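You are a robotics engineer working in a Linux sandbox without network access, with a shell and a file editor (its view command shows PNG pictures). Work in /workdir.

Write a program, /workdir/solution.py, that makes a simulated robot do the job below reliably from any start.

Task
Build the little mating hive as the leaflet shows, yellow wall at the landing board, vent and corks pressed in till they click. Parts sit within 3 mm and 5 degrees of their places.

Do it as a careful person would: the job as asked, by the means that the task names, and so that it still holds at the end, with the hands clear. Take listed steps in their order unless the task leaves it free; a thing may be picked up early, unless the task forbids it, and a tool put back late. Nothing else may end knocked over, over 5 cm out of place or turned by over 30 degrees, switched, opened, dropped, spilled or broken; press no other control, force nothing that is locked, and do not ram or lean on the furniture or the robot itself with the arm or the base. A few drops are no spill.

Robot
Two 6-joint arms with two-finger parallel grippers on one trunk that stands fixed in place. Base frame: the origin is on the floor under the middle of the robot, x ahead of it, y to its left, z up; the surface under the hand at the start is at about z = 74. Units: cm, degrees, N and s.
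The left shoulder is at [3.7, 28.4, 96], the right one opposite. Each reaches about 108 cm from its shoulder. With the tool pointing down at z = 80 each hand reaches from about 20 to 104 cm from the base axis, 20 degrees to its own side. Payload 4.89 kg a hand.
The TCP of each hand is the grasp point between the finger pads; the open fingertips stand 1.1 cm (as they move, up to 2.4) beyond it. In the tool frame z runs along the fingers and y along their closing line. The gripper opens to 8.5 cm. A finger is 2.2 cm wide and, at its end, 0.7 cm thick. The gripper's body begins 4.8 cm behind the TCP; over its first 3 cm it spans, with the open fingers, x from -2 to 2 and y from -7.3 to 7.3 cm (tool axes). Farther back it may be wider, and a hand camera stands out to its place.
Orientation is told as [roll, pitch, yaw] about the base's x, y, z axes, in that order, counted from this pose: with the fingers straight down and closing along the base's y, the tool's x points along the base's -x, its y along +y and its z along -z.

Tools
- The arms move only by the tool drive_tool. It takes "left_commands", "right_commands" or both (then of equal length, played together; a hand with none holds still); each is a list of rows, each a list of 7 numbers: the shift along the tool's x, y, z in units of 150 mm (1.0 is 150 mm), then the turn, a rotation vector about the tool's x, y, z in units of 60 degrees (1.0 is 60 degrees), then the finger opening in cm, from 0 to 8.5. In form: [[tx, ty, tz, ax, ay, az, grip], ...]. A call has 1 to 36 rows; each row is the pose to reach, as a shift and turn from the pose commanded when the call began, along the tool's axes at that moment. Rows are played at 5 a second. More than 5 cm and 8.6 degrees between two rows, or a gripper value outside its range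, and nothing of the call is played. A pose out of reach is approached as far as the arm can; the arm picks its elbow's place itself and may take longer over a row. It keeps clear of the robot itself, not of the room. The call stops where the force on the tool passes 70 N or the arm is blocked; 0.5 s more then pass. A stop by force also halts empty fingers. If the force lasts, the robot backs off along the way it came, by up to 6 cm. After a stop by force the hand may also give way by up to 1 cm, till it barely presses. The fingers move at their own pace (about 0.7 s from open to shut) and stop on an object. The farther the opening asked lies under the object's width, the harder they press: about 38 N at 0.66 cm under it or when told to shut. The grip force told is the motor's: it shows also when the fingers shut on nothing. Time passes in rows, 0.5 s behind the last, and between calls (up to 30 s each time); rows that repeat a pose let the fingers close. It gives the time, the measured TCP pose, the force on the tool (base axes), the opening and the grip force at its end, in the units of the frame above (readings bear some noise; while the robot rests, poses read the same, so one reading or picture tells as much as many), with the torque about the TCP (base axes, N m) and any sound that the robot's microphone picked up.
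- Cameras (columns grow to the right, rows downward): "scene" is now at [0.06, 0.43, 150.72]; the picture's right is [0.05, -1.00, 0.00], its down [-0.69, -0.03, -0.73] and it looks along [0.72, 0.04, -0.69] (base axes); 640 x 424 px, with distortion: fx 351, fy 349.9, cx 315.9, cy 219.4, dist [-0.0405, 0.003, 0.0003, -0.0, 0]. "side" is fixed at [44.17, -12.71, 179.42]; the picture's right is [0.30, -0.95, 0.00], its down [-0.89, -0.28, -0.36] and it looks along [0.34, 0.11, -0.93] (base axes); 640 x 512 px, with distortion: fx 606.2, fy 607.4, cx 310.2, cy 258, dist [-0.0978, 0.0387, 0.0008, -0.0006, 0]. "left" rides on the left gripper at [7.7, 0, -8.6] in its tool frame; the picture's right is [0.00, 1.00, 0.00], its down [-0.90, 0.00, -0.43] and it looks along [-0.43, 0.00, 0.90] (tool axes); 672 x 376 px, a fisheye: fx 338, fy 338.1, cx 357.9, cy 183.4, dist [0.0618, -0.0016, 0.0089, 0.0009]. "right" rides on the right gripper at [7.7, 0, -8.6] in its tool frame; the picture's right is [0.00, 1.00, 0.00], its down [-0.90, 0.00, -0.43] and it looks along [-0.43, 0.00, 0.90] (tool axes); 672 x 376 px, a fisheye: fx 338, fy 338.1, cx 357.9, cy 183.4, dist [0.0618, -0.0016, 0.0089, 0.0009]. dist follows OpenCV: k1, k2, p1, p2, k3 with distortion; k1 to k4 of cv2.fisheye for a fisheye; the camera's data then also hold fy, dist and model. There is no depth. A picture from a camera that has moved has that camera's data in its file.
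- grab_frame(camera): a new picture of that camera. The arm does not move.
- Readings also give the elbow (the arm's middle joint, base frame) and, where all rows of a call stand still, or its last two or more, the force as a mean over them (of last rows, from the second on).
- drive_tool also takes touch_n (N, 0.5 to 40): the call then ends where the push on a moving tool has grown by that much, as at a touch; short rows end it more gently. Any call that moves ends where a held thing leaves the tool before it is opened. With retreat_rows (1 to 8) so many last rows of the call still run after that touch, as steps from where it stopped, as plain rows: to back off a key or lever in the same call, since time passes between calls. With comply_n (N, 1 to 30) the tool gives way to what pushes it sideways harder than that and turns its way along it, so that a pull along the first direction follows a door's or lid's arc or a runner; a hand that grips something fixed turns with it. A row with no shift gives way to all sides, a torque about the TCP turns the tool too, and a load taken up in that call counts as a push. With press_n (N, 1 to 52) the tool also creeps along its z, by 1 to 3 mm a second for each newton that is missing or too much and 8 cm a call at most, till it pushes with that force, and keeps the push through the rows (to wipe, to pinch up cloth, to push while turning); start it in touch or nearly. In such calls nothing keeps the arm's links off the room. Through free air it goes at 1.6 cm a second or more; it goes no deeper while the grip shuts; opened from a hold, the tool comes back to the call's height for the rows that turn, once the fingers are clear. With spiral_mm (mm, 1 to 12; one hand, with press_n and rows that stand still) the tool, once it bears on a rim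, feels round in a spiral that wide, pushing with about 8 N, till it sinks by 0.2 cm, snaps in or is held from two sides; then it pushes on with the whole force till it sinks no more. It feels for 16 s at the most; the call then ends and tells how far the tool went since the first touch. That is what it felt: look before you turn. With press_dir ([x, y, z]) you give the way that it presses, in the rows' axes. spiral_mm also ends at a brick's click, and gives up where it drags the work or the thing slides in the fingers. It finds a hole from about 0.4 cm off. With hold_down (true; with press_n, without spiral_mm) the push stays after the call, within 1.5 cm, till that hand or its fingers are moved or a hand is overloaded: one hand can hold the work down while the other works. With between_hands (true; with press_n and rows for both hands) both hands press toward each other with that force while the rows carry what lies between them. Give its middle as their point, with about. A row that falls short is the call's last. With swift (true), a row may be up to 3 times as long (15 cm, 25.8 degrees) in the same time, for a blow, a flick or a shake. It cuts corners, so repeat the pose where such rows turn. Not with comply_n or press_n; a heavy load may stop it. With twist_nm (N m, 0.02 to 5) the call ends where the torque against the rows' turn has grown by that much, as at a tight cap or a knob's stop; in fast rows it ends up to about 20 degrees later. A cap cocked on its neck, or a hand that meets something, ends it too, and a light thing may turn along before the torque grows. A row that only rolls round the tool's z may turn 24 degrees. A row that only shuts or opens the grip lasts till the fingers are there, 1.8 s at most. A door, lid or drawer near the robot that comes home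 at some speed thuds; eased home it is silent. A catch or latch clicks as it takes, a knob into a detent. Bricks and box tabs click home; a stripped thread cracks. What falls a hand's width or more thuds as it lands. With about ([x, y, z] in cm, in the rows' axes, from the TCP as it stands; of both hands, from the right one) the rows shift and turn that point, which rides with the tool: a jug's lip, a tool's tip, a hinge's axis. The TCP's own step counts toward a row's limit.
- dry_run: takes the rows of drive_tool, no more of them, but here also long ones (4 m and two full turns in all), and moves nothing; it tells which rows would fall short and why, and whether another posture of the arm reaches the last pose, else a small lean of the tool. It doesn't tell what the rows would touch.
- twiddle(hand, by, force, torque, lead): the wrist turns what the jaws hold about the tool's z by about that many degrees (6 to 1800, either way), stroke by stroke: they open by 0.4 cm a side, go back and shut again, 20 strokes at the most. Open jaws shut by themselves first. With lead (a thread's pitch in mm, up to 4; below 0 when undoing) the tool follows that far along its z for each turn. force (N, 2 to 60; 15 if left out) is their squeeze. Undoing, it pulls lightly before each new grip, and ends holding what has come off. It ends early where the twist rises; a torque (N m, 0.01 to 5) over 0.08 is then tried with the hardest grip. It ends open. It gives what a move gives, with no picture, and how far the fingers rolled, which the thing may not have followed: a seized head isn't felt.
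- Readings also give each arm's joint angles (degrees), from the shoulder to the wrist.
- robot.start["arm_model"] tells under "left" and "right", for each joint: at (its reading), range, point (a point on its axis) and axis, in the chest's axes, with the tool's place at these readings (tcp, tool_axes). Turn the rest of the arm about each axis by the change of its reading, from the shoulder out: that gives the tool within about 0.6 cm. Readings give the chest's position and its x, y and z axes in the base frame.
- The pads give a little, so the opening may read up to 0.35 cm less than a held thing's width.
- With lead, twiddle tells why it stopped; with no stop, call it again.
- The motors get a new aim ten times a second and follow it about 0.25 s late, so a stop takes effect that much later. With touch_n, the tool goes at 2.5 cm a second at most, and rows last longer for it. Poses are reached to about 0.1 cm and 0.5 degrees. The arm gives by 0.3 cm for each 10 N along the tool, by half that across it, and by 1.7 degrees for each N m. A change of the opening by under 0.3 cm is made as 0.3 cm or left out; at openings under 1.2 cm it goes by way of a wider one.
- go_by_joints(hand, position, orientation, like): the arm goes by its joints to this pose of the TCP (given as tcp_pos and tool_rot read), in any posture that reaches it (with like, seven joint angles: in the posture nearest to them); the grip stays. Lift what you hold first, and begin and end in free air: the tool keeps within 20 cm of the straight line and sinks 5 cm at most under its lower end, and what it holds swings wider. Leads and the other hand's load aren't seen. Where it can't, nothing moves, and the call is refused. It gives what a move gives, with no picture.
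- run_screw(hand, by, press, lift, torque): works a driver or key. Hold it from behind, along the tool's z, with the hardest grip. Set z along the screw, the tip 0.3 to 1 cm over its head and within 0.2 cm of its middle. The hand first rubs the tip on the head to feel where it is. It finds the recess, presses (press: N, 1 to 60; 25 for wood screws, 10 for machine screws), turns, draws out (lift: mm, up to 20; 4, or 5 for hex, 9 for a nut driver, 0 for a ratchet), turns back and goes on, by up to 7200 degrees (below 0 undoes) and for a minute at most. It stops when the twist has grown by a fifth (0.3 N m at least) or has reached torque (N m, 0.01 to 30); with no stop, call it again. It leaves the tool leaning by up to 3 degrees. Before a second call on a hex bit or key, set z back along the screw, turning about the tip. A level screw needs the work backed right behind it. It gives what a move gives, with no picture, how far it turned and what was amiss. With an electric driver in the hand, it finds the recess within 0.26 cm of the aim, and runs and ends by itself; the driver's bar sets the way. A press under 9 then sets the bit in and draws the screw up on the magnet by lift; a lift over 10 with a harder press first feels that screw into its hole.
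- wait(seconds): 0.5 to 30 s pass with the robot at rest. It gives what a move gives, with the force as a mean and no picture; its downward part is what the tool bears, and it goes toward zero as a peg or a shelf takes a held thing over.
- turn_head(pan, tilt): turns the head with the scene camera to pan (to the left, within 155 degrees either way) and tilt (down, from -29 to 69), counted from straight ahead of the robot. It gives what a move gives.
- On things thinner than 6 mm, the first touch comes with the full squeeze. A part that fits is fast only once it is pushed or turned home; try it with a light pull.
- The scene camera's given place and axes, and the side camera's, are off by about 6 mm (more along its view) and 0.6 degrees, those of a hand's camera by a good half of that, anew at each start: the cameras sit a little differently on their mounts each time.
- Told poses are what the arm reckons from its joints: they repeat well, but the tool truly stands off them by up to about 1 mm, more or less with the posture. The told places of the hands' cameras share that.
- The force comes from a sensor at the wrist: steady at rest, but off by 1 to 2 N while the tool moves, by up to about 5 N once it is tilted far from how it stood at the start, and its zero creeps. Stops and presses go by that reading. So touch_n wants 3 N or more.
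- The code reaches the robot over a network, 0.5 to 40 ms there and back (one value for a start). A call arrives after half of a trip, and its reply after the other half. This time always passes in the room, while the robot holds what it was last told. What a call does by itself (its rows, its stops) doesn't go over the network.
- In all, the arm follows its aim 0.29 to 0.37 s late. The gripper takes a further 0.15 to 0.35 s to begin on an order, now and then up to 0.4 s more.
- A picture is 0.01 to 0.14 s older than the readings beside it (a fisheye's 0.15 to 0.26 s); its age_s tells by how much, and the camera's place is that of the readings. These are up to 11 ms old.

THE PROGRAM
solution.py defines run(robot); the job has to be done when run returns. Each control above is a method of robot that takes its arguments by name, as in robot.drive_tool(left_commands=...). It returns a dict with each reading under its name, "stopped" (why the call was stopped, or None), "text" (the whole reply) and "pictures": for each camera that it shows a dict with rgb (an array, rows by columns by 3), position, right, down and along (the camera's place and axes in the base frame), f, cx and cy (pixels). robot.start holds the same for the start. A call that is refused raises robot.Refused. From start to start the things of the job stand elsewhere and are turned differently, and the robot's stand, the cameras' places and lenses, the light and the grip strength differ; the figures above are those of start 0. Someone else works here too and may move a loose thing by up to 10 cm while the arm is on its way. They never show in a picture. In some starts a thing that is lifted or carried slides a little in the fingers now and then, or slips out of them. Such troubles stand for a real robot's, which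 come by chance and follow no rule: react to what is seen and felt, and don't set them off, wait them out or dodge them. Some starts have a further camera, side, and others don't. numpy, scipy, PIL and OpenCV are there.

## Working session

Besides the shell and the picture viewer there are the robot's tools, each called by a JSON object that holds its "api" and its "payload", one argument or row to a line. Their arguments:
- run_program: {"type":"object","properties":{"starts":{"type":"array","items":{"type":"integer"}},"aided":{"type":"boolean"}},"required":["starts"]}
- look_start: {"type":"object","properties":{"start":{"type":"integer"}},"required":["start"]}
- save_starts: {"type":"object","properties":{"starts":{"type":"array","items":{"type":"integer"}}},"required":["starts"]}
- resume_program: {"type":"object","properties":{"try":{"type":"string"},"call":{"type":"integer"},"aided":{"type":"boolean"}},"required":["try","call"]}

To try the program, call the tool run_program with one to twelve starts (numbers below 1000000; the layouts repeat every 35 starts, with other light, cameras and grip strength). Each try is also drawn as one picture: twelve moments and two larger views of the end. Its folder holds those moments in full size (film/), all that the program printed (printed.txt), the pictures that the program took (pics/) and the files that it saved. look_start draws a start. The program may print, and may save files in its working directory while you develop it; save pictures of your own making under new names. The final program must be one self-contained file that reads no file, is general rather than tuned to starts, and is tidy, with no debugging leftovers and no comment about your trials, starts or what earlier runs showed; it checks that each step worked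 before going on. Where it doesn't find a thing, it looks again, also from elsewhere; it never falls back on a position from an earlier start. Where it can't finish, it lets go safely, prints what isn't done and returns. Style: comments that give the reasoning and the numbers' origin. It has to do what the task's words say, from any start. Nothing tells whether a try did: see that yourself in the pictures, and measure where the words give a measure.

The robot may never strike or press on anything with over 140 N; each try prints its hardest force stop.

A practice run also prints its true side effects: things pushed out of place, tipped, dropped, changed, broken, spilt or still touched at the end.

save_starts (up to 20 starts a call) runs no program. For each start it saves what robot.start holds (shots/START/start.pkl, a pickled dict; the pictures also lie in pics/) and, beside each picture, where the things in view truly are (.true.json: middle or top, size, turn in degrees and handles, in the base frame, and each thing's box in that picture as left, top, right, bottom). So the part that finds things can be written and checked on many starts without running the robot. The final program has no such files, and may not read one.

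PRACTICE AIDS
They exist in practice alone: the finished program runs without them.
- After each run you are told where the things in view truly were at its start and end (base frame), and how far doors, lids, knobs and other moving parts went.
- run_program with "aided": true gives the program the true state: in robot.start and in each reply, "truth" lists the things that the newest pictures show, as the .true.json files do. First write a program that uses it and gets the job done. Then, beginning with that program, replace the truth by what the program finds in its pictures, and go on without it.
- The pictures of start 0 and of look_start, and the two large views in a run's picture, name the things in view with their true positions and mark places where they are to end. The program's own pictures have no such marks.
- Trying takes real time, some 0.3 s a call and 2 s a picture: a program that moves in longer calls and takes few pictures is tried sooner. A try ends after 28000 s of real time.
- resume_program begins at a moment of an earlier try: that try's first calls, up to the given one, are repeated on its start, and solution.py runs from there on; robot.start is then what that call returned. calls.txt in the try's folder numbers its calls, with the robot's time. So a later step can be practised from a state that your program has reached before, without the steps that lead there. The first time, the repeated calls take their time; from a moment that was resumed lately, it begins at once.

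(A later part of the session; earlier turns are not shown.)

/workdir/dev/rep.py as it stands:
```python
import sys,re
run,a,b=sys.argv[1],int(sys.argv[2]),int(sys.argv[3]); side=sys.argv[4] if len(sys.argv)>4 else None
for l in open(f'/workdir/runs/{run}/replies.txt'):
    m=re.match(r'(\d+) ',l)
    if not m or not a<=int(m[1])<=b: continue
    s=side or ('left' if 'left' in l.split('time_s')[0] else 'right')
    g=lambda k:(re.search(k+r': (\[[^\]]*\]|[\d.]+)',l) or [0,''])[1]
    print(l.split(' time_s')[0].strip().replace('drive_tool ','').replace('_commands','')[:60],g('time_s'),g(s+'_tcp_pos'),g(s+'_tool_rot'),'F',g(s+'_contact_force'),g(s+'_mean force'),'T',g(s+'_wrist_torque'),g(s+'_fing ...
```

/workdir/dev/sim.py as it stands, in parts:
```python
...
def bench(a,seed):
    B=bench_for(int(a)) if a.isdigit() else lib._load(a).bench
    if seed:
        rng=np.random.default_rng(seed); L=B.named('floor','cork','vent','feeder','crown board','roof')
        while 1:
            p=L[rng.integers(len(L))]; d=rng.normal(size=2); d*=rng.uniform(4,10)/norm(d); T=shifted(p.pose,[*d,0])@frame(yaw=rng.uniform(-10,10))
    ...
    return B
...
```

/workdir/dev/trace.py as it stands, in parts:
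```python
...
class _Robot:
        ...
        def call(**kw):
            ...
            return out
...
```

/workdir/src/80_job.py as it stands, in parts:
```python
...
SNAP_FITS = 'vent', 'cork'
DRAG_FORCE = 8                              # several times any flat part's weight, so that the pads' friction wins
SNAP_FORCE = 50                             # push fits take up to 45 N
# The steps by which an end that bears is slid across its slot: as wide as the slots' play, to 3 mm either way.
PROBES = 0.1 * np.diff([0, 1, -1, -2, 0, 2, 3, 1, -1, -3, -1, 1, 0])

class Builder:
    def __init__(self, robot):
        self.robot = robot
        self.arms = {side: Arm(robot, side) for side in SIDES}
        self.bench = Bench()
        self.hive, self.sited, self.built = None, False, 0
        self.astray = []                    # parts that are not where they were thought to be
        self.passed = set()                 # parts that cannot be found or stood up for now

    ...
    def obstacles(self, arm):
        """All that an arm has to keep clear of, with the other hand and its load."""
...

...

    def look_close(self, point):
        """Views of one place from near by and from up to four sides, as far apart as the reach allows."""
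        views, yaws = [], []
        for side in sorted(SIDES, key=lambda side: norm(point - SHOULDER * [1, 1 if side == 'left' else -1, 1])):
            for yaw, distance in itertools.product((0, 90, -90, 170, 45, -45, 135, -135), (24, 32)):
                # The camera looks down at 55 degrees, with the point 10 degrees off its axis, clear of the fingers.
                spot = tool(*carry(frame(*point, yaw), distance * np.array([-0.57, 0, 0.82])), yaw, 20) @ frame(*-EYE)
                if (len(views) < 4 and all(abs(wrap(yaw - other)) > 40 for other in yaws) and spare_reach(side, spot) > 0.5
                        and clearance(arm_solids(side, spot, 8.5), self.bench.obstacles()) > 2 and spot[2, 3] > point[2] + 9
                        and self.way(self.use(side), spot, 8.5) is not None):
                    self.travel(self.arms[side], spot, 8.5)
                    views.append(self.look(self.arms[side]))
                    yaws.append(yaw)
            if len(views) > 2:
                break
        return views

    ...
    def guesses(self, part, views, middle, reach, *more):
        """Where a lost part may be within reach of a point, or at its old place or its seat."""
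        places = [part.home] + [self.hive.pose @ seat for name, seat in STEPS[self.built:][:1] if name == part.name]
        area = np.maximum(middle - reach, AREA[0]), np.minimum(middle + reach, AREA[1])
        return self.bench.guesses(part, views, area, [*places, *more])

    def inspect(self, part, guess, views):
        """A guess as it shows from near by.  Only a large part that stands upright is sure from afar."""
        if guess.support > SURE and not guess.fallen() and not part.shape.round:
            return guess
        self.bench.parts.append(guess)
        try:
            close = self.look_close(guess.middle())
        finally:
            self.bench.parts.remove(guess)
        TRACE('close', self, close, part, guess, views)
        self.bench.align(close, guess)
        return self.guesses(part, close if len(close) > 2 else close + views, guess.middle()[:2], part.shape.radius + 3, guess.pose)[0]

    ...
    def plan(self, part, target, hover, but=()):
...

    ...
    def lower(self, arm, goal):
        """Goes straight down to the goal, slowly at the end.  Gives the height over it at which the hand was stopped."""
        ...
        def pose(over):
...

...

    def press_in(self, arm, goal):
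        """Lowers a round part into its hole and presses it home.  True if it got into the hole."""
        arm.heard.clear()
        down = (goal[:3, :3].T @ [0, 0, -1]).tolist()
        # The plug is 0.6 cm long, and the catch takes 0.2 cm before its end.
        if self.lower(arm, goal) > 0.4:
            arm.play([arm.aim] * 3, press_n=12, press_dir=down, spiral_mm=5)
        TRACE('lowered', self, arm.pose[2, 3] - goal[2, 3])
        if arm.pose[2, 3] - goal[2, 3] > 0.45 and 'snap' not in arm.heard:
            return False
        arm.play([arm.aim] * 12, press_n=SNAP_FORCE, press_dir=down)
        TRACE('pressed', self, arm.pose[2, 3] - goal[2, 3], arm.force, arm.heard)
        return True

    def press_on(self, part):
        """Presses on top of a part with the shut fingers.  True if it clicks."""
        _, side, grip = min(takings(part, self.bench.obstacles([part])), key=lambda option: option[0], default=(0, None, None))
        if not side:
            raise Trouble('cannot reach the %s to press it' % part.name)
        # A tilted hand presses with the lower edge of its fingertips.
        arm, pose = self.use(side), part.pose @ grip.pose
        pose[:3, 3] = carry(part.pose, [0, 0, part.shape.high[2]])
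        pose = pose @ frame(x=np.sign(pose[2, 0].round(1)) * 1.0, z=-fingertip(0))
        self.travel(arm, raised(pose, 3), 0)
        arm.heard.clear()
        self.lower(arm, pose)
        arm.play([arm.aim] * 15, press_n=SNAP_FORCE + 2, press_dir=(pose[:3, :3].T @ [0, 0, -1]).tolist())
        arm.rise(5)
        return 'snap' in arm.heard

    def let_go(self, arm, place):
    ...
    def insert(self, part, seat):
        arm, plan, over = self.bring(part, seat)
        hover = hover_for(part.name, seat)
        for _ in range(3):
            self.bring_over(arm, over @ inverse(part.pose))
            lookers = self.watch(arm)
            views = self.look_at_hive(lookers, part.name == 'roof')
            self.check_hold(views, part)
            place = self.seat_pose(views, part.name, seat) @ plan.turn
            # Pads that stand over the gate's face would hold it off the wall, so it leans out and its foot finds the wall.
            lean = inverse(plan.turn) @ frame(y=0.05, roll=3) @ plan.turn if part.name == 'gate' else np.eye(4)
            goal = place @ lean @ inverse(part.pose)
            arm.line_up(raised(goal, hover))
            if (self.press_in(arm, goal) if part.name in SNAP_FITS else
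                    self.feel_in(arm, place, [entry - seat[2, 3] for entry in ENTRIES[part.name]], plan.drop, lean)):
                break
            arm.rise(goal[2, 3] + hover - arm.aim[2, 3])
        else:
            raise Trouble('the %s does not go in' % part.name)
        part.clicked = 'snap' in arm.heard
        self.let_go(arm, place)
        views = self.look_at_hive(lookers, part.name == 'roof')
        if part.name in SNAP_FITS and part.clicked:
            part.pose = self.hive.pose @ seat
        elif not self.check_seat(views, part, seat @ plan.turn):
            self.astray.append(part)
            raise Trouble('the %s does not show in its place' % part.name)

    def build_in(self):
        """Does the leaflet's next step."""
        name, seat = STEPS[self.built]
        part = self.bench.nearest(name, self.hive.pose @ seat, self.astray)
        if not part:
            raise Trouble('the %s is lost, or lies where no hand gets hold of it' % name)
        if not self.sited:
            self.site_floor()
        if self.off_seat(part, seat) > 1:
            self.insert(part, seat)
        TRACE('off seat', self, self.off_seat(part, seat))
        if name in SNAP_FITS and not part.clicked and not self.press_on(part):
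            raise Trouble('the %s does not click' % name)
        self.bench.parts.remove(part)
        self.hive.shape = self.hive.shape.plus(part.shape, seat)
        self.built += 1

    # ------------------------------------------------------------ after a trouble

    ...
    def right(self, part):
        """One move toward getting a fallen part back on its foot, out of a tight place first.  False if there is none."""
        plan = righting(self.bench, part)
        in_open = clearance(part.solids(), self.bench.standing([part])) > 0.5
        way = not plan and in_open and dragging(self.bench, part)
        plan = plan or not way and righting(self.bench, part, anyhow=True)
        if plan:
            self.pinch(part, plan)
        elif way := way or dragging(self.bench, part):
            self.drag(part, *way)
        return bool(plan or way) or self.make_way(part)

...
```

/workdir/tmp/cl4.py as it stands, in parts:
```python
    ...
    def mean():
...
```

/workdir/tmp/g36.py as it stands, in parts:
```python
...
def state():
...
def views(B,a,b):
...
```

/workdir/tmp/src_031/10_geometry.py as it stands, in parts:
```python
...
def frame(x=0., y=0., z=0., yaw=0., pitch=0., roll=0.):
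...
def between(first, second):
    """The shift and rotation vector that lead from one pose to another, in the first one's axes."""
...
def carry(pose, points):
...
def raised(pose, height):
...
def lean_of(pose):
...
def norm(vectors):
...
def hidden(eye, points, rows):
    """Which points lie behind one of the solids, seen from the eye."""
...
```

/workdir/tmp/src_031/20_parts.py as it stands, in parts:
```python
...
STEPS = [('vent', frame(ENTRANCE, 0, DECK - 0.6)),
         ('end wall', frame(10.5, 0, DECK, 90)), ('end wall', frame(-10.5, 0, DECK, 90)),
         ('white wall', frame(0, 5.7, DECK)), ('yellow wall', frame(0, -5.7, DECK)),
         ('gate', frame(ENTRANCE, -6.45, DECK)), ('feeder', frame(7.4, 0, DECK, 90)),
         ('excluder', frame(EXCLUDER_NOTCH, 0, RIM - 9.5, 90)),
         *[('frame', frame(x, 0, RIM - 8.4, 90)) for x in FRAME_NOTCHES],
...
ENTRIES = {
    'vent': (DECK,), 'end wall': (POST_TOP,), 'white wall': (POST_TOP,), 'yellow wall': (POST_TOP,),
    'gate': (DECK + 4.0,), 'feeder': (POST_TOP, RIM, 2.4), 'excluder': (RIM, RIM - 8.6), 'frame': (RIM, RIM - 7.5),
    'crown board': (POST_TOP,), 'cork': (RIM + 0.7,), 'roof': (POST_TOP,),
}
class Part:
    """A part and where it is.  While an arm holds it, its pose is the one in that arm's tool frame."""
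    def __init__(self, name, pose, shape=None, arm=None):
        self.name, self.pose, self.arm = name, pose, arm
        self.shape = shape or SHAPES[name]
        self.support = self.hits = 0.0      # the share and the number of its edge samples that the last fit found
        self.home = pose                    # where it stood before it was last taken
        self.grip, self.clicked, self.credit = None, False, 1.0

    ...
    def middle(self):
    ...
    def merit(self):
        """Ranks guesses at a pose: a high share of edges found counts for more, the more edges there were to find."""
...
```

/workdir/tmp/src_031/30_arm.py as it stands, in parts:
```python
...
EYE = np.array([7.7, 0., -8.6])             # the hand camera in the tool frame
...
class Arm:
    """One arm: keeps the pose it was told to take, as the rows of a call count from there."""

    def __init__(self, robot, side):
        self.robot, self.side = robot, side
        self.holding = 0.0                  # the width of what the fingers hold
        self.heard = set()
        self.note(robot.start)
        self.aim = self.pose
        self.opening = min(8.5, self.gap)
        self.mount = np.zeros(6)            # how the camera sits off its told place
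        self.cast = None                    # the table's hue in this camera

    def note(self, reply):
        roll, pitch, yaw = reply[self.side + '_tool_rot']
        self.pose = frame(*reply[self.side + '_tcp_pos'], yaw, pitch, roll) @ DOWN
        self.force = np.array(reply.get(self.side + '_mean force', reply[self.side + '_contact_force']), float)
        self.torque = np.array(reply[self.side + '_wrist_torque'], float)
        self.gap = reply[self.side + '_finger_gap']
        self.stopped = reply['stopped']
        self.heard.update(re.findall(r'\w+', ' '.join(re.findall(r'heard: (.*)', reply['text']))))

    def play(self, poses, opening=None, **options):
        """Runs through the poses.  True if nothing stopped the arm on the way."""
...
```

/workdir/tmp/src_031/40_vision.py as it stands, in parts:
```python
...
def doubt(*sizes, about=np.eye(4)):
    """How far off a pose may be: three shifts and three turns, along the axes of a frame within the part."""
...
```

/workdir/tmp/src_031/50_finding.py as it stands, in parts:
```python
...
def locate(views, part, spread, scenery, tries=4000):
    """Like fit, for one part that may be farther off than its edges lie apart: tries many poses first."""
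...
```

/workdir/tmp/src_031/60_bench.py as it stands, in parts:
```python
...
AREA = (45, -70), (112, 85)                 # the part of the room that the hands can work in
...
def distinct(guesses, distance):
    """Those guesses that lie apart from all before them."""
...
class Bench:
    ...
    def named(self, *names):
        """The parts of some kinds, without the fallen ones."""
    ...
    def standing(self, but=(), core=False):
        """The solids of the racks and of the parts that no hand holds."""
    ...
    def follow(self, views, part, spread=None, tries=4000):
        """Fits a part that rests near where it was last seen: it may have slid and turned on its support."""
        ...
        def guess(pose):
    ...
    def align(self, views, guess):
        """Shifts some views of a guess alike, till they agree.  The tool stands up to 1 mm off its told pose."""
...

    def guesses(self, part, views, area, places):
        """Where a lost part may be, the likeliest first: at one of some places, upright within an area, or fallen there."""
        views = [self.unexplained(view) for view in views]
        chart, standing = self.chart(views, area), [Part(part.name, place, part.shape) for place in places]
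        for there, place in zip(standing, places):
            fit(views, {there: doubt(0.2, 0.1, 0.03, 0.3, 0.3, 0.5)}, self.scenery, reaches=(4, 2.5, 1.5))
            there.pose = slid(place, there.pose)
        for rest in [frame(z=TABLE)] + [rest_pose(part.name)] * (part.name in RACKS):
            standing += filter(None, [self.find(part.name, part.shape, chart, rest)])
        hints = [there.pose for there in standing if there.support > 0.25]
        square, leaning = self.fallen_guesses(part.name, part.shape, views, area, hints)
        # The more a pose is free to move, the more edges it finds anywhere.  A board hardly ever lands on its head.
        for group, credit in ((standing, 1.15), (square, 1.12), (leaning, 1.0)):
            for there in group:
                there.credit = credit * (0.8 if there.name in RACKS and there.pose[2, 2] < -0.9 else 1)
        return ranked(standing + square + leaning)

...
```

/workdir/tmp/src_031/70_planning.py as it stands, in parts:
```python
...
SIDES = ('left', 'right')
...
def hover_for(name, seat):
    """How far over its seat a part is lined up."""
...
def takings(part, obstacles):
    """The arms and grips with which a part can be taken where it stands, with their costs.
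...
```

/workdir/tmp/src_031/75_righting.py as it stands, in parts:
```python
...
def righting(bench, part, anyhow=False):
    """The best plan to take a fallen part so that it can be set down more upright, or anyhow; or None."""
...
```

View /workdir/tmp/a.png

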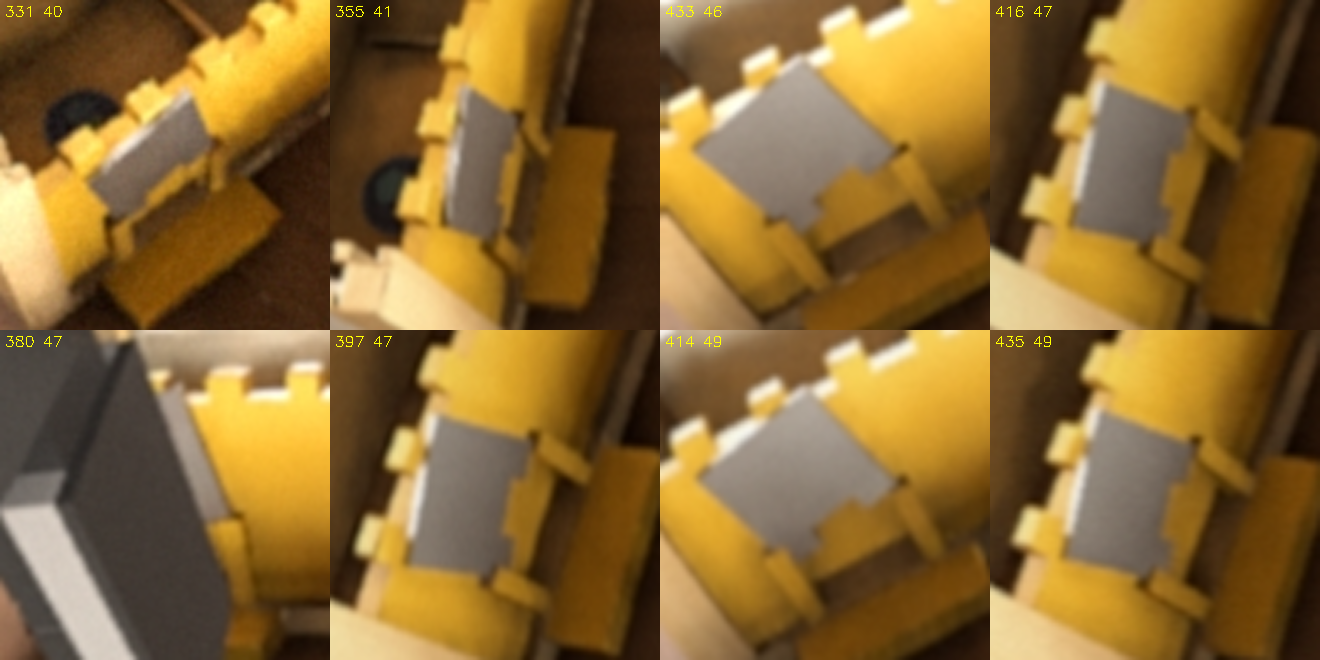

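```bash
cd /workdir && cat src/75_righting.py | sed -n 1,125p; sed -n 46,100p src/40_vision.py; cat > tmp/g36b.py <<'E'
import sys; sys.path.insert(0,'/workdir/tmp')
from g36 import *
B=state(); V=views(B,326,361); N={v.n:v for v in V}
B.bench.follow(V,B.hive)
g=B.bench.named('gate')[0]; B.bench.parts.remove(g); seat=B.hive.pose@STEPS[B.built][1]
def show(p): 
    r=between(seat,p.pose); print('   rel',r,'sup %.2f hits %d merit %.2f'%(p.support,p.hits,p.merit()))
g.pose=raised(seat,3.5)
for nm,vs in (('round',V[:4]),('close',V[4:8]),('wide',V[:4]+V[8:])):
    t=time.time(); print(nm)
    for p in distinct(B.guesses(g,vs,g.middle()[:2],22),1)[:3]: show(p)
    print(time.time()-t)
best=None
for pitch in (-10,10):
    p=Part('gate',seat@frame(z=3.3,pitch=pitch)); locate(V[:4]+V[8:],p,doubt(.3,.05,.5,.5,5,.5),B.bench.scenery,4000); show(p)
    if not best or p.merit()>best.merit(): best=p
B.bench.parts.append(best)
print('takings',len(takings(best,B.bench.obstacles([best]))))
r=righting(B.bench,best); print('righting',r and (r.side,r.grip.pose,r.cost))
pl=B.plan(best,seat,hover_for('gate',STEPS[B.built][1])); print('plan',pl and (pl.side,pl.cost))
E
./py tmp/g36b.py
```

```text
# ---------------------------------------------------------------- planning for a fallen part

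# The leans at which a part may be let go.  At small ones it falls onto its foot; from its side it is taken again.
LEANS = {'vent': (0, 20, 35, 50, 65, 75, 90, 135, 180), 'cork': (0, 20, 35, 75, 90, 180), 'feeder': (0, 20, 90, 180)}
FLAT = 200                                  # stands for the lean of a board that is laid down flat, or let go to fall flat
WEIGHT = 0.007                              # of a cubic cm: a long wall weighs 1.4 N


class Pinch(Grip):
    """A grip anywhere on a part.  The hand comes to it and leaves it along its fingers."""

    def backed(self, pose, distance):
        return pose @ frame(z=-distance)


def rests(part):
    """The attitudes in which a part may be let go on the table, the most upright first, each with its lean."""
    middle = frame(*part.shape.middle)
    attitudes = [(abs(lean), frame(pitch=lean)) for size in LEANS.get(part.name, (0,)) for lean in {size, -size}]
    if part.name not in (*LEANS, *BROAD):
        attitudes += [(FLAT + tilt, frame(roll=tilt) @ frame(yaw=spin, roll=face))
                      for tilt in (0, 30, 50) for spin in range(0, 360, 90 if tilt else 360) for face in (90, -90)]
    return [(lean, raised(part.shape.on_table(middle @ attitude @ inverse(middle)), -TABLE)) for lean, attitude in attitudes]


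def face_pairs(shape):
    """Where a shape has two faces that the fingers can span: frames with y along the closing line, and half sizes."""
    for one, other, order in itertools.product(shape.boxes, shape.boxes, ([0, 1, 2], [2, 0, 1], [1, 2, 0])):
        low, high = np.maximum(one[0], other[0]), np.minimum(one[1], other[1])
        low[order[1]], high[order[1]] = one[0, order[1]], other[1, order[1]]
        face, half = frame(*(low + high) / 2), (high - low)[order] / 2
        face[:3, :3] = np.eye(3)[:, order]
        if half.min() > 0.1 and half[1] < 3.7 and (not shape.round or order[1] == 1):
            yield face, half * [not shape.round, 1, 1]          # a disc meets the pads along a line


def bites(tips, half):
    """By how much pads with their ends at some poses would have to be off to miss a face."""
    across, along = tips[:, ::2, 0][:, :2], tips[:, ::2, 2][:, :2]
    middle, half = tips[:, ::2, 3][:, :2] - 1.85 * along, half[::2]
    return np.min([*(half + 1.1 * abs(across) + 1.85 * abs(along) - abs(middle)).T,
                   1.1 + abs(across) @ half - abs(dot(middle, across)), 1.85 + abs(along) @ half - abs(dot(middle, along))], 0)


def lowest(poses, boxes):
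    """The height of the lowest corner of some boxes, for each of their poses."""
    boxes, up = np.array(boxes), poses[:, 2, :3]
    return (up @ boxes.mean(1).T - abs(up) @ (boxes[:, 1] - boxes[:, 0]).T / 2).min(1) + poses[:, 2, 3]


def pinches(part, most, count=2500):
    """Random pinches of a fallen part that allow to set it down at so much lean at most, as costs, sides, turns, poses and widths."""
    random, shape, found = np.random.default_rng(0), part.shape, []
    weight = WEIGHT * np.prod(np.diff(shape.boxes, axis=1), -1).sum()
    useful = [(lean, rest) for lean, rest in rests(part) if lean <= most]
    # An end wall is a plain board, the same either way up.
    variants = [np.eye(4), frame(z=shape.high[2], roll=180)] if part.name == 'end wall' else turns(part.name)[:6 if shape.round else 1]
    for (face, half), turn in itertools.product(face_pairs(shape), variants):
        tips = screws(random.integers(0, 72, (count, 1)) * 5.0 * np.eye(6)[4]) @ screws(random.integers(0, 2, (count, 1)) * 180.0 * np.eye(6)[5])
        tips[:, :3, 3] = random.uniform(-1, 1, (count, 3)) * (half + 1.2) * [1, 0, 1]
        width, lying = 2 * half[1], part.pose @ turn @ face @ tips
        # Fingers that would end in the table are drawn back to just over it.
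        sunk = TABLE + 0.1 - lowest(lying, [slab(1.1, half[1] + 0.65, -1, 0)])
        tips[:, :3, 3] -= tips[:, :3, 2] * np.where(lying[:, 2, 2] < -0.3, np.maximum(sunk, 0) / np.maximum(-lying[:, 2, 2], 0.3), 0)[:, None]
        bite = np.clip(bites(tips, half), 1e-3, 1.5)
        # The weight turns a part between the pads the more easily, the farther off its middle they are.
        lever = norm((tips[:, :3, 3] - bite[:, None] * tips[:, :3, 2] - carry(inverse(face), shape.middle))[:, ::2])
        poses = face @ tips @ frame(z=-fingertip(width))
        setting = np.min([np.where(lowest(rest @ poses, hand_boxes(width + 0.8)) > 0.1, lean / 15 + 1 + (rest @ poses)[:, 2, 2], np.inf)
                          for lean, rest in useful], 0)
        lying = part.pose @ turn @ poses
        costs = np.where((bite > 0.22) & (lying[:, 2, 2] < 0.1), (0.7 + weight * lever / 3) / bite + setting + 1 + lying[:, 2, 2], np.inf)
        costs += 3 * (1 - (part.pose @ turn)[2, 2])
        for side in SIDES:
            found += [(cost, side, turn, pose, width) for cost, pose in zip(costs + strain(side, lying, 8), poses) if cost < np.inf]
    return sorted(found, key=lambda pinch: pinch[0])


def stands(bench, part, places, side, grip):
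    """Poses at some free places in which a hand can set down a part that it holds by a grip, the best first."""
    others, obstacles = joined([bench.standing([part]), bench.foreign]), bench.obstacles([part])
    for lean, rest in rests(part):
        if lowest((rest @ grip.pose)[None], hand_boxes(grip.release)) > 0.03:
            poses = (places[:, None] @ turns(part.name) @ rest).reshape(-1, 4, 4)
            costs = np.linspace(0, 3, len(poses)) + strain(side, poses @ grip.pose, 7)
            costs += (lean >= FLAT) * abs(poses[:, 0, 3] - bench.front - 12) / 8         # near the edge, to be slid there
            for pose in poses[np.argsort(costs)[:np.isfinite(costs).sum()]][:1500:3]:
                hands = (arm_solids(side, grip.backed(pose @ grip.pose, back), grip.release) for back in (0, 5))
                roomy = lean < 100 or (clearance(solids(pose, part.shape.boxes), others, 6) > 5
                                       and bench.room(carry(pose, part.shape.edges[:, 0])).min() > 4)
                if roomy and all(clearance(hand, others) > 1 and clearance(hand, obstacles) > 0 for hand in hands):
                    yield pose


def righting(bench, part, anyhow=False):
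    """The best plan to take a fallen part so that it can be set down more upright, or anyhow; or None."""
    obstacles, own, failures = bench.obstacles([part]), solids(np.eye(4), part.shape.boxes), 0
    places = spare_places(bench, part)
    # From its broad side, which is too wide for the fingers, any other attitude is a step forward.
    most = FLAT - 1 if abs(part.pose[2, 1]) > 0.9 and not part.shape.round else max(0, lean_of(part.pose) - 30)
    for cost, side, turn, pose, width in pinches(part, np.inf if anyhow else most):
        if any(clearance(solids(pose @ frame(z=-back), hand_boxes(width + 0.3)), own) < room for back, room in ((0, 0.12), (5, 0.5))):
            continue
        lying = part.pose @ turn @ pose
        for spare in (2.0, 0.8):
            grip = Pinch(pose, width, min(8.5, width + spare), width + 0.8, cost)
            if all(clearance(solids(grip.backed(pose, back), hand_boxes(gap)), own) > 0.12
                   and clearance(arm_solids(side, grip.backed(lying, back), gap), obstacles) > 0.06
                   for gap, back in ((width + 0.3, 0), *((grip.opening, back) for back in (0, 1.5, 3, 5)))):
                place = next(stands(bench, part, places, side, grip), None)
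                if (place is not None and route(side, PARKED[side], grip.backed(lying, 5), grip.opening, joined([]), bench.obstacles())
                        and route(side, raised(lying, 3), raised(place, 3) @ pose, width, solids(inverse(pose), part.shape.boxes), obstacles)):
                    return Plan(side, grip, turn, 0, cost)
                failures += 1
                break
        if failures == 25:
            break
    return None


def dragging(bench, part):
    """How to slide a flat part under the fingertips until it stands over the table's edge and can be pinched there.


    def depth_map(self, rows):
        """For each pixel, the distance to the nearest of the solids, their outlines widened by a few pixels."""
        height, width = self.image.shape[:2]
        rays = self.rays(np.stack(np.meshgrid(np.arange(1, width, 3), np.arange(1, height, 3)), -1))
        found = depths(self.camera()[:3, 3], rays.reshape(-1, 3), rows).reshape(rays.shape[:2])
        return cv2.resize(cv2.erode(found.astype(np.float32), np.ones((3, 3))), (width, height), interpolation=cv2.INTER_NEAREST)


def sample(image, pixels, method=cv2.INTER_LINEAR):
    return cv2.remap(image, pixels.astype(np.float32), None, method)


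def visible_edges(view, part, others):
    """The edge samples of a part that the view shows, each with a weight."""
    pose, eye = part.seen_from(view), view.camera()[:3, 3]
    place, along, one, other = part.shape.edges.transpose(1, 0, 2)
    to_eye = unit(carry(inverse(pose), eye) - place)
    facing = np.stack([dot(to_eye, one), dot(to_eye, other)])
    points = carry(pose, place)
    shown = np.where(dot(one, other) > 0.5, facing.prod(0) < 0, facing.max(0) > 0.1)
    index = np.nonzero(shown & (abs(dot(to_eye, along)) < 0.93) & view.inside(view.project(points)))[0]
    outside = carry(pose, place + 0.07 * (one + other))
    index = index[~hidden(eye, outside[index], joined([solids(pose, part.shape.opaque), others]))]
    # An outline shows better than a crease between two faces of one colour.
    return part.shape.edges[index], np.where(facing.min(0)[index] < 0, 1.0, 0.5)


def measure_edges(view, pose, edges, reach):
    """Looks across each edge sample for the nearest clear change of colour, up to reach pixels away.

    Gives the offsets found, their contrasts, the samples' places in the camera's frame and by how
    many pixels an offset changes for each cm that such a place moves.
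    """
    relative = inverse(view.camera()) @ pose
    place = carry(relative, edges[:, 0])
    along = edges[:, 1] @ relative[:3, :3].T
    across = unit(np.cross(place, along))
    pixel = view.pixels(place)
    tangent = unit(view.pixels(place + 0.01 * along) - pixel)
    normal = tangent[:, ::-1] * [1, -1]
    slope = across * dot(view.pixels(place + 0.01 * across) - pixel, normal)[:, None] / 0.01
    steps = np.arange(-reach - 1, reach + 1.01, 0.5)
    track = pixel[:, None] + steps[:, None] * normal[:, None]
    profile = sum(sample(view.image, track + k * tangent[:, None], cv2.INTER_CUBIC) for k in (-1.5, 0, 1.5)) / 3
    change = np.sqrt(np.mean((profile[:, 2:] - profile[:, :-2]) ** 2, 2))
    before, here, after = change[:, :-2], change[:, 1:-1], change[:, 2:]
    peaks = np.where((here > before) & (here >= after), here, 0)
    best = (np.arange(len(pixel)), (peaks * np.exp(-(steps[2:-2] / reach) ** 2)).argmax(1))
    offset = steps[2:-2][best[1]] + np.clip(
        0.25 * (before - after)[best] / np.minimum((before - 2 * here + after)[best], -1e-6), -0.25, 0.25)
    # A camera's blur spreads light into the dark, so a clear edge shows 0.3 pixels toward its dark side.
    first, last = (profile.mean(2)[best[0], np.clip(best[1] + 2 + k, 0, len(steps) - 1)] for k in (-4, 4))
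    return offset - 0.3 * np.clip(3 * (first - last) / (first + last + 1), -1, 1), peaks[best], place, slope

round
   rel [ 11.73   4.96  12.02  20.63  -4.42 112.19] sup 0.23 hits 114 merit 2.48
   rel [  13.6     4.24   16.41 -111.58 -140.52   -2.65] sup 0.26 hits 139 merit 2.45
   rel [ -5.42 -10.74  -1.2    0.     0.    94.36] sup 0.18 hits 65 merit 1.64
14.603187084197998
close
   rel [ 12.88   1.15  14.19 -52.03 -81.33 -69.02] sup 0.38 hits 147 merit 4.59
   rel [ 10.98   7.48  14.39  66.91  59.96 -54.13] sup 0.28 hits 128 merit 3.16
   rel [ -5.3  -10.73  -1.2    0.     0.    94.52] sup 0.02 hits 3 merit 0.05
16.977272510528564
wide
   rel [ -3.37  11.71   8.39 -14.46  -1.57   1.13] sup 0.32 hits 202 merit 4.52
   rel [ -1.55  13.09  14.06 165.99  -0.43   0.58] sup 0.31 hits 321 merit 4.39
   rel [   4.99   12.55   11.12   -1.85 -100.45   15.21] sup 0.21 hits 151 merit 2.59
28.90885853767395
   rel [ -0.02   0.04   3.33   0.11 -12.47   0.37] sup 0.72 hits 419 merit 14.71
   rel [-0.05  0.08  3.17  0.17  0.21  0.59] sup 0.42 hits 304 merit 7.27
takings 2
righting ('left', array([[ 0.  , -1.  ,  0.  ,  0.  ],
       [-0.82, -0.  ,  0.57, -1.86],
       [-0.57, -0.  , -0.82,  5.9 ],
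       [ 0.  ,  0.  ,  0.  ,  1.  ]]), np.float64(2.3854500172045894))
plan ('right', np.float64(1.5150781091999352))
```

```bash
cd /workdir && grep -B3 "pop" runs/0*/log.txt | cut -c1-170 | head -12; grep -n "clicked\|heard" src/*.py | cut -c1-150; cat > tmp/ed35.py <<'E'
def rep(f,a,b):
    s=open(f).read(); assert s.count(a)==1,(f,a,s.count(a)); open(f,'w').write(s.replace(a,b))
A,J,B,P='src/30_arm.py','src/80_job.py','src/60_bench.py','src/20_parts.py'
rep(A,"    def __init__(self, robot, side):\n        self.robot, self.side = robot, side\n","    def __init__(self, robot, side, heard):\n        self.robot, self.side, self.heard = robot, side, heard\n")
rep(A,"        self.heard = set()\n","")
rep(A,"self.heard.update(","self.heard.extend(")
rep(P,"self.grip, self.clicked, self.credit = None, False, 1.0","self.grip, self.credit = None, 1.0")
rep(J,"        self.arms = {side: Arm(robot, side) for side in SIDES}\n","        self.heard = []                     # the sounds since the last step was finished\n        self.arms = {side: Arm(robot, side, self.heard) for side in SIDES}\n")
rep(J,'''    def press_in(self, arm, goal):
        """Lowers a round part into its hole and presses it home.  True if it got into the hole."""
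        arm.heard.clear()
''','''    def clicked(self):
        """Whether this step's part is clicked in.  A click at the very end of a press is told only with the next call."""
        return [sound for sound in self.heard if sound in ('snap', 'pop')][-1:] == ['snap']

    def press_in(self, arm, goal):
        """Lowers a round part into its hole and presses it home.  True if it got into the hole."""
''')
rep(J,"> 0.45 and 'snap' not in arm.heard:","> 0.45 and not self.clicked():")
rep(J,"arm.play([arm.aim] * 12, press_n=SNAP_FORCE,","arm.play([arm.aim] * SNAP_ROWS, press_n=SNAP_FORCE,")
rep(J,"arm.play([arm.aim] * 15, press_n=SNAP_FORCE + 2,","arm.play([arm.aim] * SNAP_ROWS, press_n=SNAP_FORCE + 2,")
rep(J,"SNAP_FORCE = 50                             # push fits take up to 45 N\n","SNAP_FORCE = 50                             # push fits take up to 45 N\nSNAP_ROWS = 20                              # the push takes 12 rows to build up, and is then kept for a while\n")
rep(J,"        arm.heard.clear()\n        self.lower(arm, pose)\n","        self.lower(arm, pose)\n")
rep(J,"        return 'snap' in arm.heard\n","        return self.clicked()\n")
rep(J,"        part.clicked = 'snap' in arm.heard\n","")
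rep(J,"if part.name in SNAP_FITS and part.clicked:","if part.name in SNAP_FITS and self.clicked():")
rep(J,"if name in SNAP_FITS and not part.clicked and not self.press_on(part):","if name in SNAP_FITS and not self.clicked() and not self.press_on(part):")
rep(J,"        self.built += 1\n","        self.built += 1\n        self.heard.clear()\n")

# caught guesses
rep(J,'''        """Where a lost part may be within reach of a point, or at its old place or its seat."""
        places = [part.home] + [self.hive.pose @ seat for name, seat in STEPS[self.built:][:1] if name == part.name]
        area = np.maximum(middle - reach, AREA[0]), np.minimum(middle + reach, AREA[1])
        return self.bench.guesses(part, views, area, [*places, *more])
''','''        """Where a lost part may be within reach of a point, or at its old place, at its seat or on the way into that."""
        seats = [self.hive.pose @ seat for name, seat in STEPS[self.built:][:1] if name == part.name]
        # A part that is cocked in its slots has one corner on an entry and the other about 1 cm lower.
        cock = np.degrees(0.5 / part.shape.high[0])
        cocked = [raised(seat, self.hive.pose[2, 3] + entry - 0.5 - seat[2, 3]) @ frame(pitch=pitch)
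                  for seat in seats for entry in ENTRIES[part.name] for pitch in (-cock, cock)]
        area = np.maximum(middle - reach, AREA[0]), np.minimum(middle + reach, AREA[1])
        return self.bench.guesses(part, views, area, [part.home, *seats, *more], cocked)
''')
rep(B,'''    def guesses(self, part, views, area, places):
        """Where a lost part may be, the likeliest first: at one of some places, upright within an area, or fallen there."""
''','''    def guesses(self, part, views, area, places, hints):
        """Where a lost part may be, the likeliest first: at one of some places, upright within an area, or fallen there.

        The hints are poses from which the search for a fallen part begins, too.
        """
''')
rep(B,"        hints = [there.pose for there in standing if there.support > 0.25]\n","        hints = hints + [there.pose for there in standing if there.support > 0.25]\n")

# close looks from where the guess shows
rep(J,'''    def look_close(self, point):
        """Views of one place from near by and from up to four sides, as far apart as the reach allows."""
        views, yaws = [], []
''','''    def look_close(self, part):
        """Views of a part from near by and from up to four sides where it shows, as far apart as the reach allows."""
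        views, yaws, point = [], [], part.middle()
        outline, others = carry(part.pose, part.shape.edges[:, 0]), self.bench.standing([part], core=True)
''')
rep(J,'''and spot[2, 3] > point[2] + 9
''','''and spot[2, 3] > point[2] + 9
                        and hidden(carry(spot, EYE), outline, others).mean() < 0.75
''')
rep(J,"close = self.look_close(guess.middle())","close = self.look_close(guess)")
rep(J,"        self.bench.align(close, guess)\n","        if close:\n            self.bench.align(close, guess)\n")

# a cocked part goes straight back in
rep(J,'''        plan = righting(self.bench, part)
        in_open =''','''        name, seat = STEPS[self.built]
        # What is only cocked on the way into its seat is taken as usual and goes in anew.
        if (part.name == name and lean_of(part.pose) < 20 and norm((self.hive.pose @ seat - part.pose)[:2, 3]) < 1
                and self.plan(part, self.hive.pose @ seat, hover_for(name, seat))):
            self.insert(part, seat)
            return True
        plan = righting(self.bench, part)
        in_open =''')
E
./py tmp/ed35.py && sed -i 's/arm.force, arm.heard)/arm.force, list(arm.heard))/' src/80_job.py; grep -n -A12 "^def hidden\|^def depths" src/10_geometry.py; grep -n -A10 "^def target_for" src/70_planning.py; ./py tmp/g36b.py
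```

```text
runs/023_start134/log.txt-477    lowered 0.25
runs/023_start134/log.txt-478    SOUND ['heard: snap']
runs/023_start134/log.txt-478    pressed 0.03 [-1.9  -2.96 39.79] {'snap'}
runs/023_start134/log.txt:479    SOUND ['heard: pop']
--
runs/026_start155/log.txt-482    lowered 0.08
runs/026_start155/log.txt-483    SOUND ['heard: snap']
runs/026_start155/log.txt-483    pressed -0.03 [-6.69 -0.14 41.63] {'snap'}
runs/026_start155/log.txt:484    SOUND ['heard: pop']
src/20_parts.py:155:        self.grip, self.clicked, self.credit = None, False, 1.0
src/30_arm.py:119:        self.heard = set()
src/30_arm.py:133:        self.heard.update(re.findall(r'\w+', ' '.join(re.findall(r'heard: (.*)', reply['text']))))
src/80_job.py:369:        arm.heard.clear()
src/80_job.py:375:        if arm.pose[2, 3] - goal[2, 3] > 0.45 and 'snap' not in arm.heard:
src/80_job.py:378:        TRACE('pressed', self, arm.pose[2, 3] - goal[2, 3], arm.force, arm.heard)
src/80_job.py:391:        arm.heard.clear()
src/80_job.py:395:        return 'snap' in arm.heard
src/80_job.py:546:        part.clicked = 'snap' in arm.heard
src/80_job.py:549:        if part.name in SNAP_FITS and part.clicked:
src/80_job.py:566:        if name in SNAP_FITS and not part.clicked and not self.press_on(part):
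136:def depths(eye, ways, rows):
137-    """How far one gets from the eye along each way (unit vectors) before meeting one of the solids."""
138-    nearest = np.full(len(ways), 1e4)
139-    middles = rows[:, :3] - eye
140-    # Only the ways that meet a solid's bounding ball need the exact test.
141-    tangents = dot(middles, middles) - dot(rows[:, 3:6], rows[:, 3:6])
142-    way, row = np.nonzero(ways @ middles.T > np.where(tangents > 0, np.sqrt(abs(tangents)), -np.inf))
143-    axes = rows[:, 6:].reshape(-1, 3, 3)
144-    middle, half = np.einsum('nij,nj->ni', axes, middles)[row], rows[row, 3:6]
145-    speed = np.einsum('nij,nj->ni', axes[row], ways[way]) + 1e-9
146-    one, other = (middle - half) / speed, (middle + half) / speed
147-    enter, leave = np.minimum(one, other).max(1), np.maximum(one, other).min(1)
148-    met = (enter < leave) & (leave > 0)
--
153:def hidden(eye, points, rows):
154-    """Which points lie behind one of the solids, seen from the eye."""
155-    return depths(eye, unit(points - eye), rows) < norm(points - eye)
205:def target_for(name, seat, hive):
206-    """Where a part is brought to.  The gate keeps a little off the wall, which it would scrape on its way down."""
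207-    return hive.pose @ frame(y=-0.7 if name == 'gate' else 0) @ seat
208-
209-
210-def footprint(rows):
211-    """Points 1 cm apart over the outlines of some solids, seen from above."""
212-    outlines = []
213-    for row in rows:
214-        ticks = [np.linspace(-half, half, int(2 * half) + 2) for half in row[3:6]]
215-        outlines.append(row[:3] + np.stack(np.meshgrid(*ticks), -1).reshape(-1, 3) @ row[6:].reshape(3, 3))
round
   rel [   0.05    0.05    3.24   20.28    0.53 -178.  ] sup 0.79 hits 118 merit 8.56
   rel [ -5.42 -10.74  -1.2    0.     0.    94.36] sup 0.18 hits 65 merit 1.64
   rel [-0.26  0.05  0.    0.    0.    0.04] sup 0.22 hits 16 merit 1.01
17.746527671813965
close
   rel [ 12.88   1.15  14.19 -52.03 -81.33 -69.02] sup 0.38 hits 147 merit 4.59
   rel [ 10.98   7.48  14.39  66.91  59.96 -54.13] sup 0.28 hits 128 merit 3.16
   rel [ -5.3  -10.73  -1.2    0.     0.    94.52] sup 0.02 hits 3 merit 0.05
18.137811183929443
wide
   rel [ -0.01   0.1    3.25   0.88 -12.53  -0.47] sup 0.77 hits 249 merit 12.15
   rel [ -4.62  12.48  11.06 115.14  13.63 122.94] sup 0.31 hits 228 merit 4.73
   rel [  -2.82   12.49    8.2     1.47   -9.99 -178.88] sup 0.33 hits 184 merit 4.53
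29.67663288116455
   rel [ -0.02   0.04   3.33   0.11 -12.47   0.37] sup 0.72 hits 419 merit 14.71
   rel [-0.05  0.08  3.17  0.17  0.21  0.59] sup 0.42 hits 304 merit 7.27
takings 2
righting ('left', array([[ 0.  , -1.  ,  0.  ,  0.  ],
       [-0.82, -0.  ,  0.57, -1.86],
       [-0.57, -0.  , -0.82,  5.9 ],
       [ 0.  ,  0.  ,  0.  ,  1.  ]]), np.float64(2.3854500172045894))
plan ('right', np.float64(1.5150781091999352))
```

```bash
cd /workdir && ./py dev/rep.py 023_start134 476 482 | cut -c1-230; grep -A12 "^478    SOUND" runs/023_start134/log.txt | cut -c1-170; ./py dev/rep.py 026_start155 481 487 | cut -c1-230;  grep -A12 "^483    SOUND" runs/026_start155/log.txt | cut -c1-170; grep -h "^479 " runs/023_start134/replies.txt | cut -c1-1200; grep -h "pressed" runs/02[356]*/log.txt | awk '{print $3}' | sort -n | tr '\n' ' '; grep -c "press_n': 52" runs/0*/replies.txt | grep -v ":0"
```

```text
476 {'right': 4} 1042.1 [64.8, 5.37, 90.48] [-0.2, -34.6, 29.5] F [1.2, -0.4, 0.4] [1.33, -0.24, 0.37] T [-0.01, 0.15, 0.17] 2.88 38.1 , tilt: [3.5, 36.3]
477 {'right': 17, 'touch_n': 3} 1045.0 [64.77, 5.37, 88.58] [-0.2, -34.6, 29.5] F [1.6, -0.3, 1.1]  T [-0.01, 0.2, 0.19] 2.88 37.9 stopped in row 12 (right hand): the force on the tool changed by as much as was asked; the commande
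478 {'right': 12, 'press_n': 50, 'press_dir': [0.57164263571 1048.1 [64.78, 5.35, 88.36] [0.0, -36.5, 29.5] F [-2.5, -3.5, 50.8] [-1.9, -2.96, 39.79] T [-0.09, 0.26, 0.2] 2.88 37.7 heard: snap
479 {'right': 1} 1050.4 [64.78, 5.34, 88.5] [-0.1, -36.5, 29.5] F [1.1, -0.4, 0.2] [1.23, -0.18, 0.54] T [0.01, 0.12, 0.16] 4.16 0.0 heard: pop
480 {'right': 7} 1052.5 [64.9, 5.37, 90.68] [0.2, -34.9, 29.4] F [0.9, -0.2, -0.1] [1.0, -0.28, -0.14] T [0.0, 0.06, 0.11] 4.16 0.1 , tilt: [3.5, 36.3]
481 {'right': 6} 1054.3 [64.8, 5.41, 93.44] [0.2, -36.2, 29.4] F [1.6, -0.3, -0.2] [1.47, -0.51, -0.07] T [0.01, 0.15, 0.16] 4.16 0.0 , tilt: [3.5, 36.3]
482 grab_frame {'camera': 'right'} taken    F   T    
478    SOUND ['heard: snap']
478    pressed 0.03 [-1.9  -2.96 39.79] {'snap'}
479    SOUND ['heard: pop']
483   sight#483 floor  sup 0.60 hits 455 [ 0.01  0.01 -0.    0.    0.    0.03] TRUE-est [-0.05  0.06  0.  ] yaw 0.4 tilt 0 (est 0.0) z [74.0, 87.8]
483    agree [array([-0.02,  0.12,  0.01,  0.24, -0.03, -0.05])] 0.64
483    off seat 0.00 cork TRUE [ -9.5  31.5 -11.3] yaw 43.0 tilt 0
483 STEP 14 cork t=1492
484 PLAN cork (97.37 15.42 74.00 y-0.9) left grip [-0.61  0.    3.27] tilt -15 drop 0 cost 1.3
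486   sight#486 cork  sup 0.63 hits 59 [0.09 0.06 0.   0.   0.   0.  ] TRUE-est [0.04 0.02 0.  ] yaw 43.9 tilt 0 (est 0.0) z [74.0, 76.0]
495   sight#495 floor  sup 0.58 hits 432 [-0.06  0.02  0.   -0.   -0.   -0.04] TRUE-est [0.02 0.03 0.  ] yaw 0.5 tilt 0 (est 0.0) z [74.0, 87.8]
495    agree [array([-0.08,  0.24, -0.01,  0.27,  0.11,  0.32])] 0.59
495   sight#495 cork held sup 0.34 hits 45 + [ 0.07  0.04 -0.03  0.03  0.09  0.01] TRUE-est [-0.03  0.02  0.09] yaw 44.4 tilt 1 (est 0.4) z [90.1, 92.1]
495    slid 0.37 [ 0.06  0.04 -0.02  0.03  1.75  0.01] TRUE-est [-0.05  0.02  0.08] yaw 44.4 tilt 1 (est 2.0) z [90.1, 92.1]
481 {'right': 4} 1042.9 [65.51, -29.98, 90.41] [0.0, 0.0, -0.3] F [-0.4, 0.4, 1.0] [-0.26, 0.51, 0.96] T [-0.08, -0.06, 0.0] 2.97 44.1 , tilt: [7.4, 42.9]
482 {'right': 17, 'touch_n': 3} 1046.1 [65.55, -29.99, 88.35] [0.0, -0.1, -0.4] F [-0.6, 0.8, 1.9]  T [-0.14, -0.06, -0.01] 2.97 44.5 stopped in row 14 (right hand): the force on the tool changed by as much as was asked; the comma
483 {'right': 12, 'press_n': 50, 'press_dir': [0.00181198958 1049.1 [65.56, -30.01, 88.24] [0.0, -0.3, -0.4] F [-8.1, -0.3, 48.9] [-6.69, -0.14, 41.63] T [-0.08, 0.43, 0.0] 2.97 44.5 heard: snap
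484 {'right': 1} 1051.5 [65.61, -29.99, 88.32] [0.0, 0.0, -0.4] F [-0.2, 0.6, 0.7] [-0.19, 0.46, 0.9] T [-0.11, -0.02, -0.02] 4.2 0.1 heard: pop
485 {'right': 7} 1053.5 [65.5, -29.99, 91.01] [0.0, 0.0, -0.4] F [-0.4, 0.7, 0.2] [-0.59, 0.53, 0.19] T [-0.12, -0.06, -0.03] 4.2 0.0 , tilt: [7.5, 42.9]
486 {'right': 6} 1055.2 [65.58, -30.1, 93.23] [0.1, -0.5, -0.4] F [-0.4, 0.5, 0.5] [-0.51, 0.48, 0.4] T [-0.09, -0.06, -0.02] 4.2 0.0 , tilt: [7.5, 42.9]
487 grab_frame {'camera': 'right'} taken    F   T    
483    SOUND ['heard: snap']
483    pressed -0.03 [-6.69 -0.14 41.63] {'snap'}
484    SOUND ['heard: pop']
488   sight#488 floor  sup 0.60 hits 339 [-0.01  0.08 -0.   -0.    0.    0.35] TRUE-est [ 0.16 -0.03  0.  ] yaw 0.2 tilt 0 (est 0.0) z [74.0, 87.8]
488    agree [array([-0.21, -0.08, -0.2 , -0.16,  0.52, -0.01])] 0.6
488    off seat 0.00 cork TRUE [-56.1  30.4 -11.3] yaw 28.0 tilt 0
488 STEP 14 cork t=1467
489 PLAN cork (95.89 26.07 74.00 y-1.2) left grip [-0.35  0.    3.27] tilt -15 drop 0 cost 1.0
491   sight#491 cork  sup 0.60 hits 57 [ 0.13 -0.02 -0.    0.    0.    0.  ] TRUE-est [-0.02 -0.05  0.  ] yaw 29.2 tilt 0 (est 0.0) z [74.0, 76.0]
500   sight#500 floor  sup 0.50 hits 308 [ 0.06 -0.01  0.    0.   -0.   -0.63] TRUE-est [ 0.12 -0.02  0.  ] yaw 0.8 tilt 0 (est 0.0) z [74.0, 87.8]
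500    agree [array([ 0.24, -0.14, -0.02, -0.27, -0.42,  0.2 ])] 0.57
500   sight#500 cork held sup 0.38 hits 49 + [ 0.   -0.01  0.01 -0.01 -0.07 -0.  ] TRUE-est [-0.03 -0.02 -0.08] yaw 29.3 tilt 0 (est 0.3) z [90.0, 92.0]
500    slid 0.42 [-0.1  -0.01  0.   -0.01  3.16 -0.  ] TRUE-est [ 0.02 -0.02 -0.06] yaw 29.3 tilt 0 (est 3.0) z [90.0, 92.0]
479 drive_tool {'right_commands': 1} time_s: 1050.4 | left_tcp_pos: [54.94, 16.89, 101.46] | left_tool_rot: [0.2, -30.1, -45.0] | left_contact_force: [0.2, 0.0, 0.8] | left_mean force: [0.11, -0.03, 0.9] | left_wrist_torque: [0.02, 0.04, -0.04] | left_finger_gap: 8.51 | left_grasp_force: 0.1 | left_joint angles: [4.5, -1.8, 0.0, 122.7, 144.7, 71.2, -36.5] | left_elbow: [4.59, 41.42, 138.49] | right_tcp_pos: [64.78, 5.34, 88.5] | right_tool_rot: [-0.1, -36.5, 29.5] | right_contact_force: [1.1, -0.4, 0.2] | right_mean force: [1.23, -0.18, 0.54] | right_wrist_torque: [0.01, 0.12, 0.16] | right_finger_gap: 4.16 | right_grasp_force: 0.0 | right_joint angles: [28.4, 35.8, 0.0, 100.8, 173.1, 89.4, -0.9] | right_elbow: [27.51, -29.49, 130.51] | right joints allow a turn about the tool's z of: [170.0, -170.0] | chest position: [-0.0, 0.01, 95.97] | chest axes: [[1.0, 0.0, 0.0], [0.0, 1.0, 0.0], [0.0, 0.0, 1.0]] | head pan, tilt: [3.5, 36.3] | heard: pop
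-0.37 -0.33 -0.24 -0.24 -0.21 -0.21 -0.2 -0.2 -0.19 -0.18 -0.18 -0.17 -0.17 -0.16 -0.16 -0.16 -0.16 -0.15 -0.14 -0.14 -0.14 -0.13 -0.13 -0.13 -0.13 -0.13 -0.12 -0.12 -0.11 -0.11 -0.1 -0.1 -0.1 -0.1 -0.09 -0.09 -0.09 -0.09 -0.09 -0.09 -0.08 -0.08 -0.08 -0.08 -0.08 -0.08 -0.08 -0.07 -0.07 -0.07 -0.06 -0.06 -0.06 -0.06 -0.06 -0.06 -0.06 -0.06 -0.05 -0.05 -0.05 -0.05 -0.05 -0.04 -0.04 -0.04 -0.03 -0.03 -0.03 -0.03 -0.03 -0.03 -0.03 -0.02 -0.02 -0.02 -0.02 -0.02 -0.02 -0.01 -0.0 -0.0 -0.0 0.0 0.0 0.0 0.01 0.01 0.02 0.02 0.03 0.03 0.03 0.04 0.04 runs/026_start175/replies.txt:1
```

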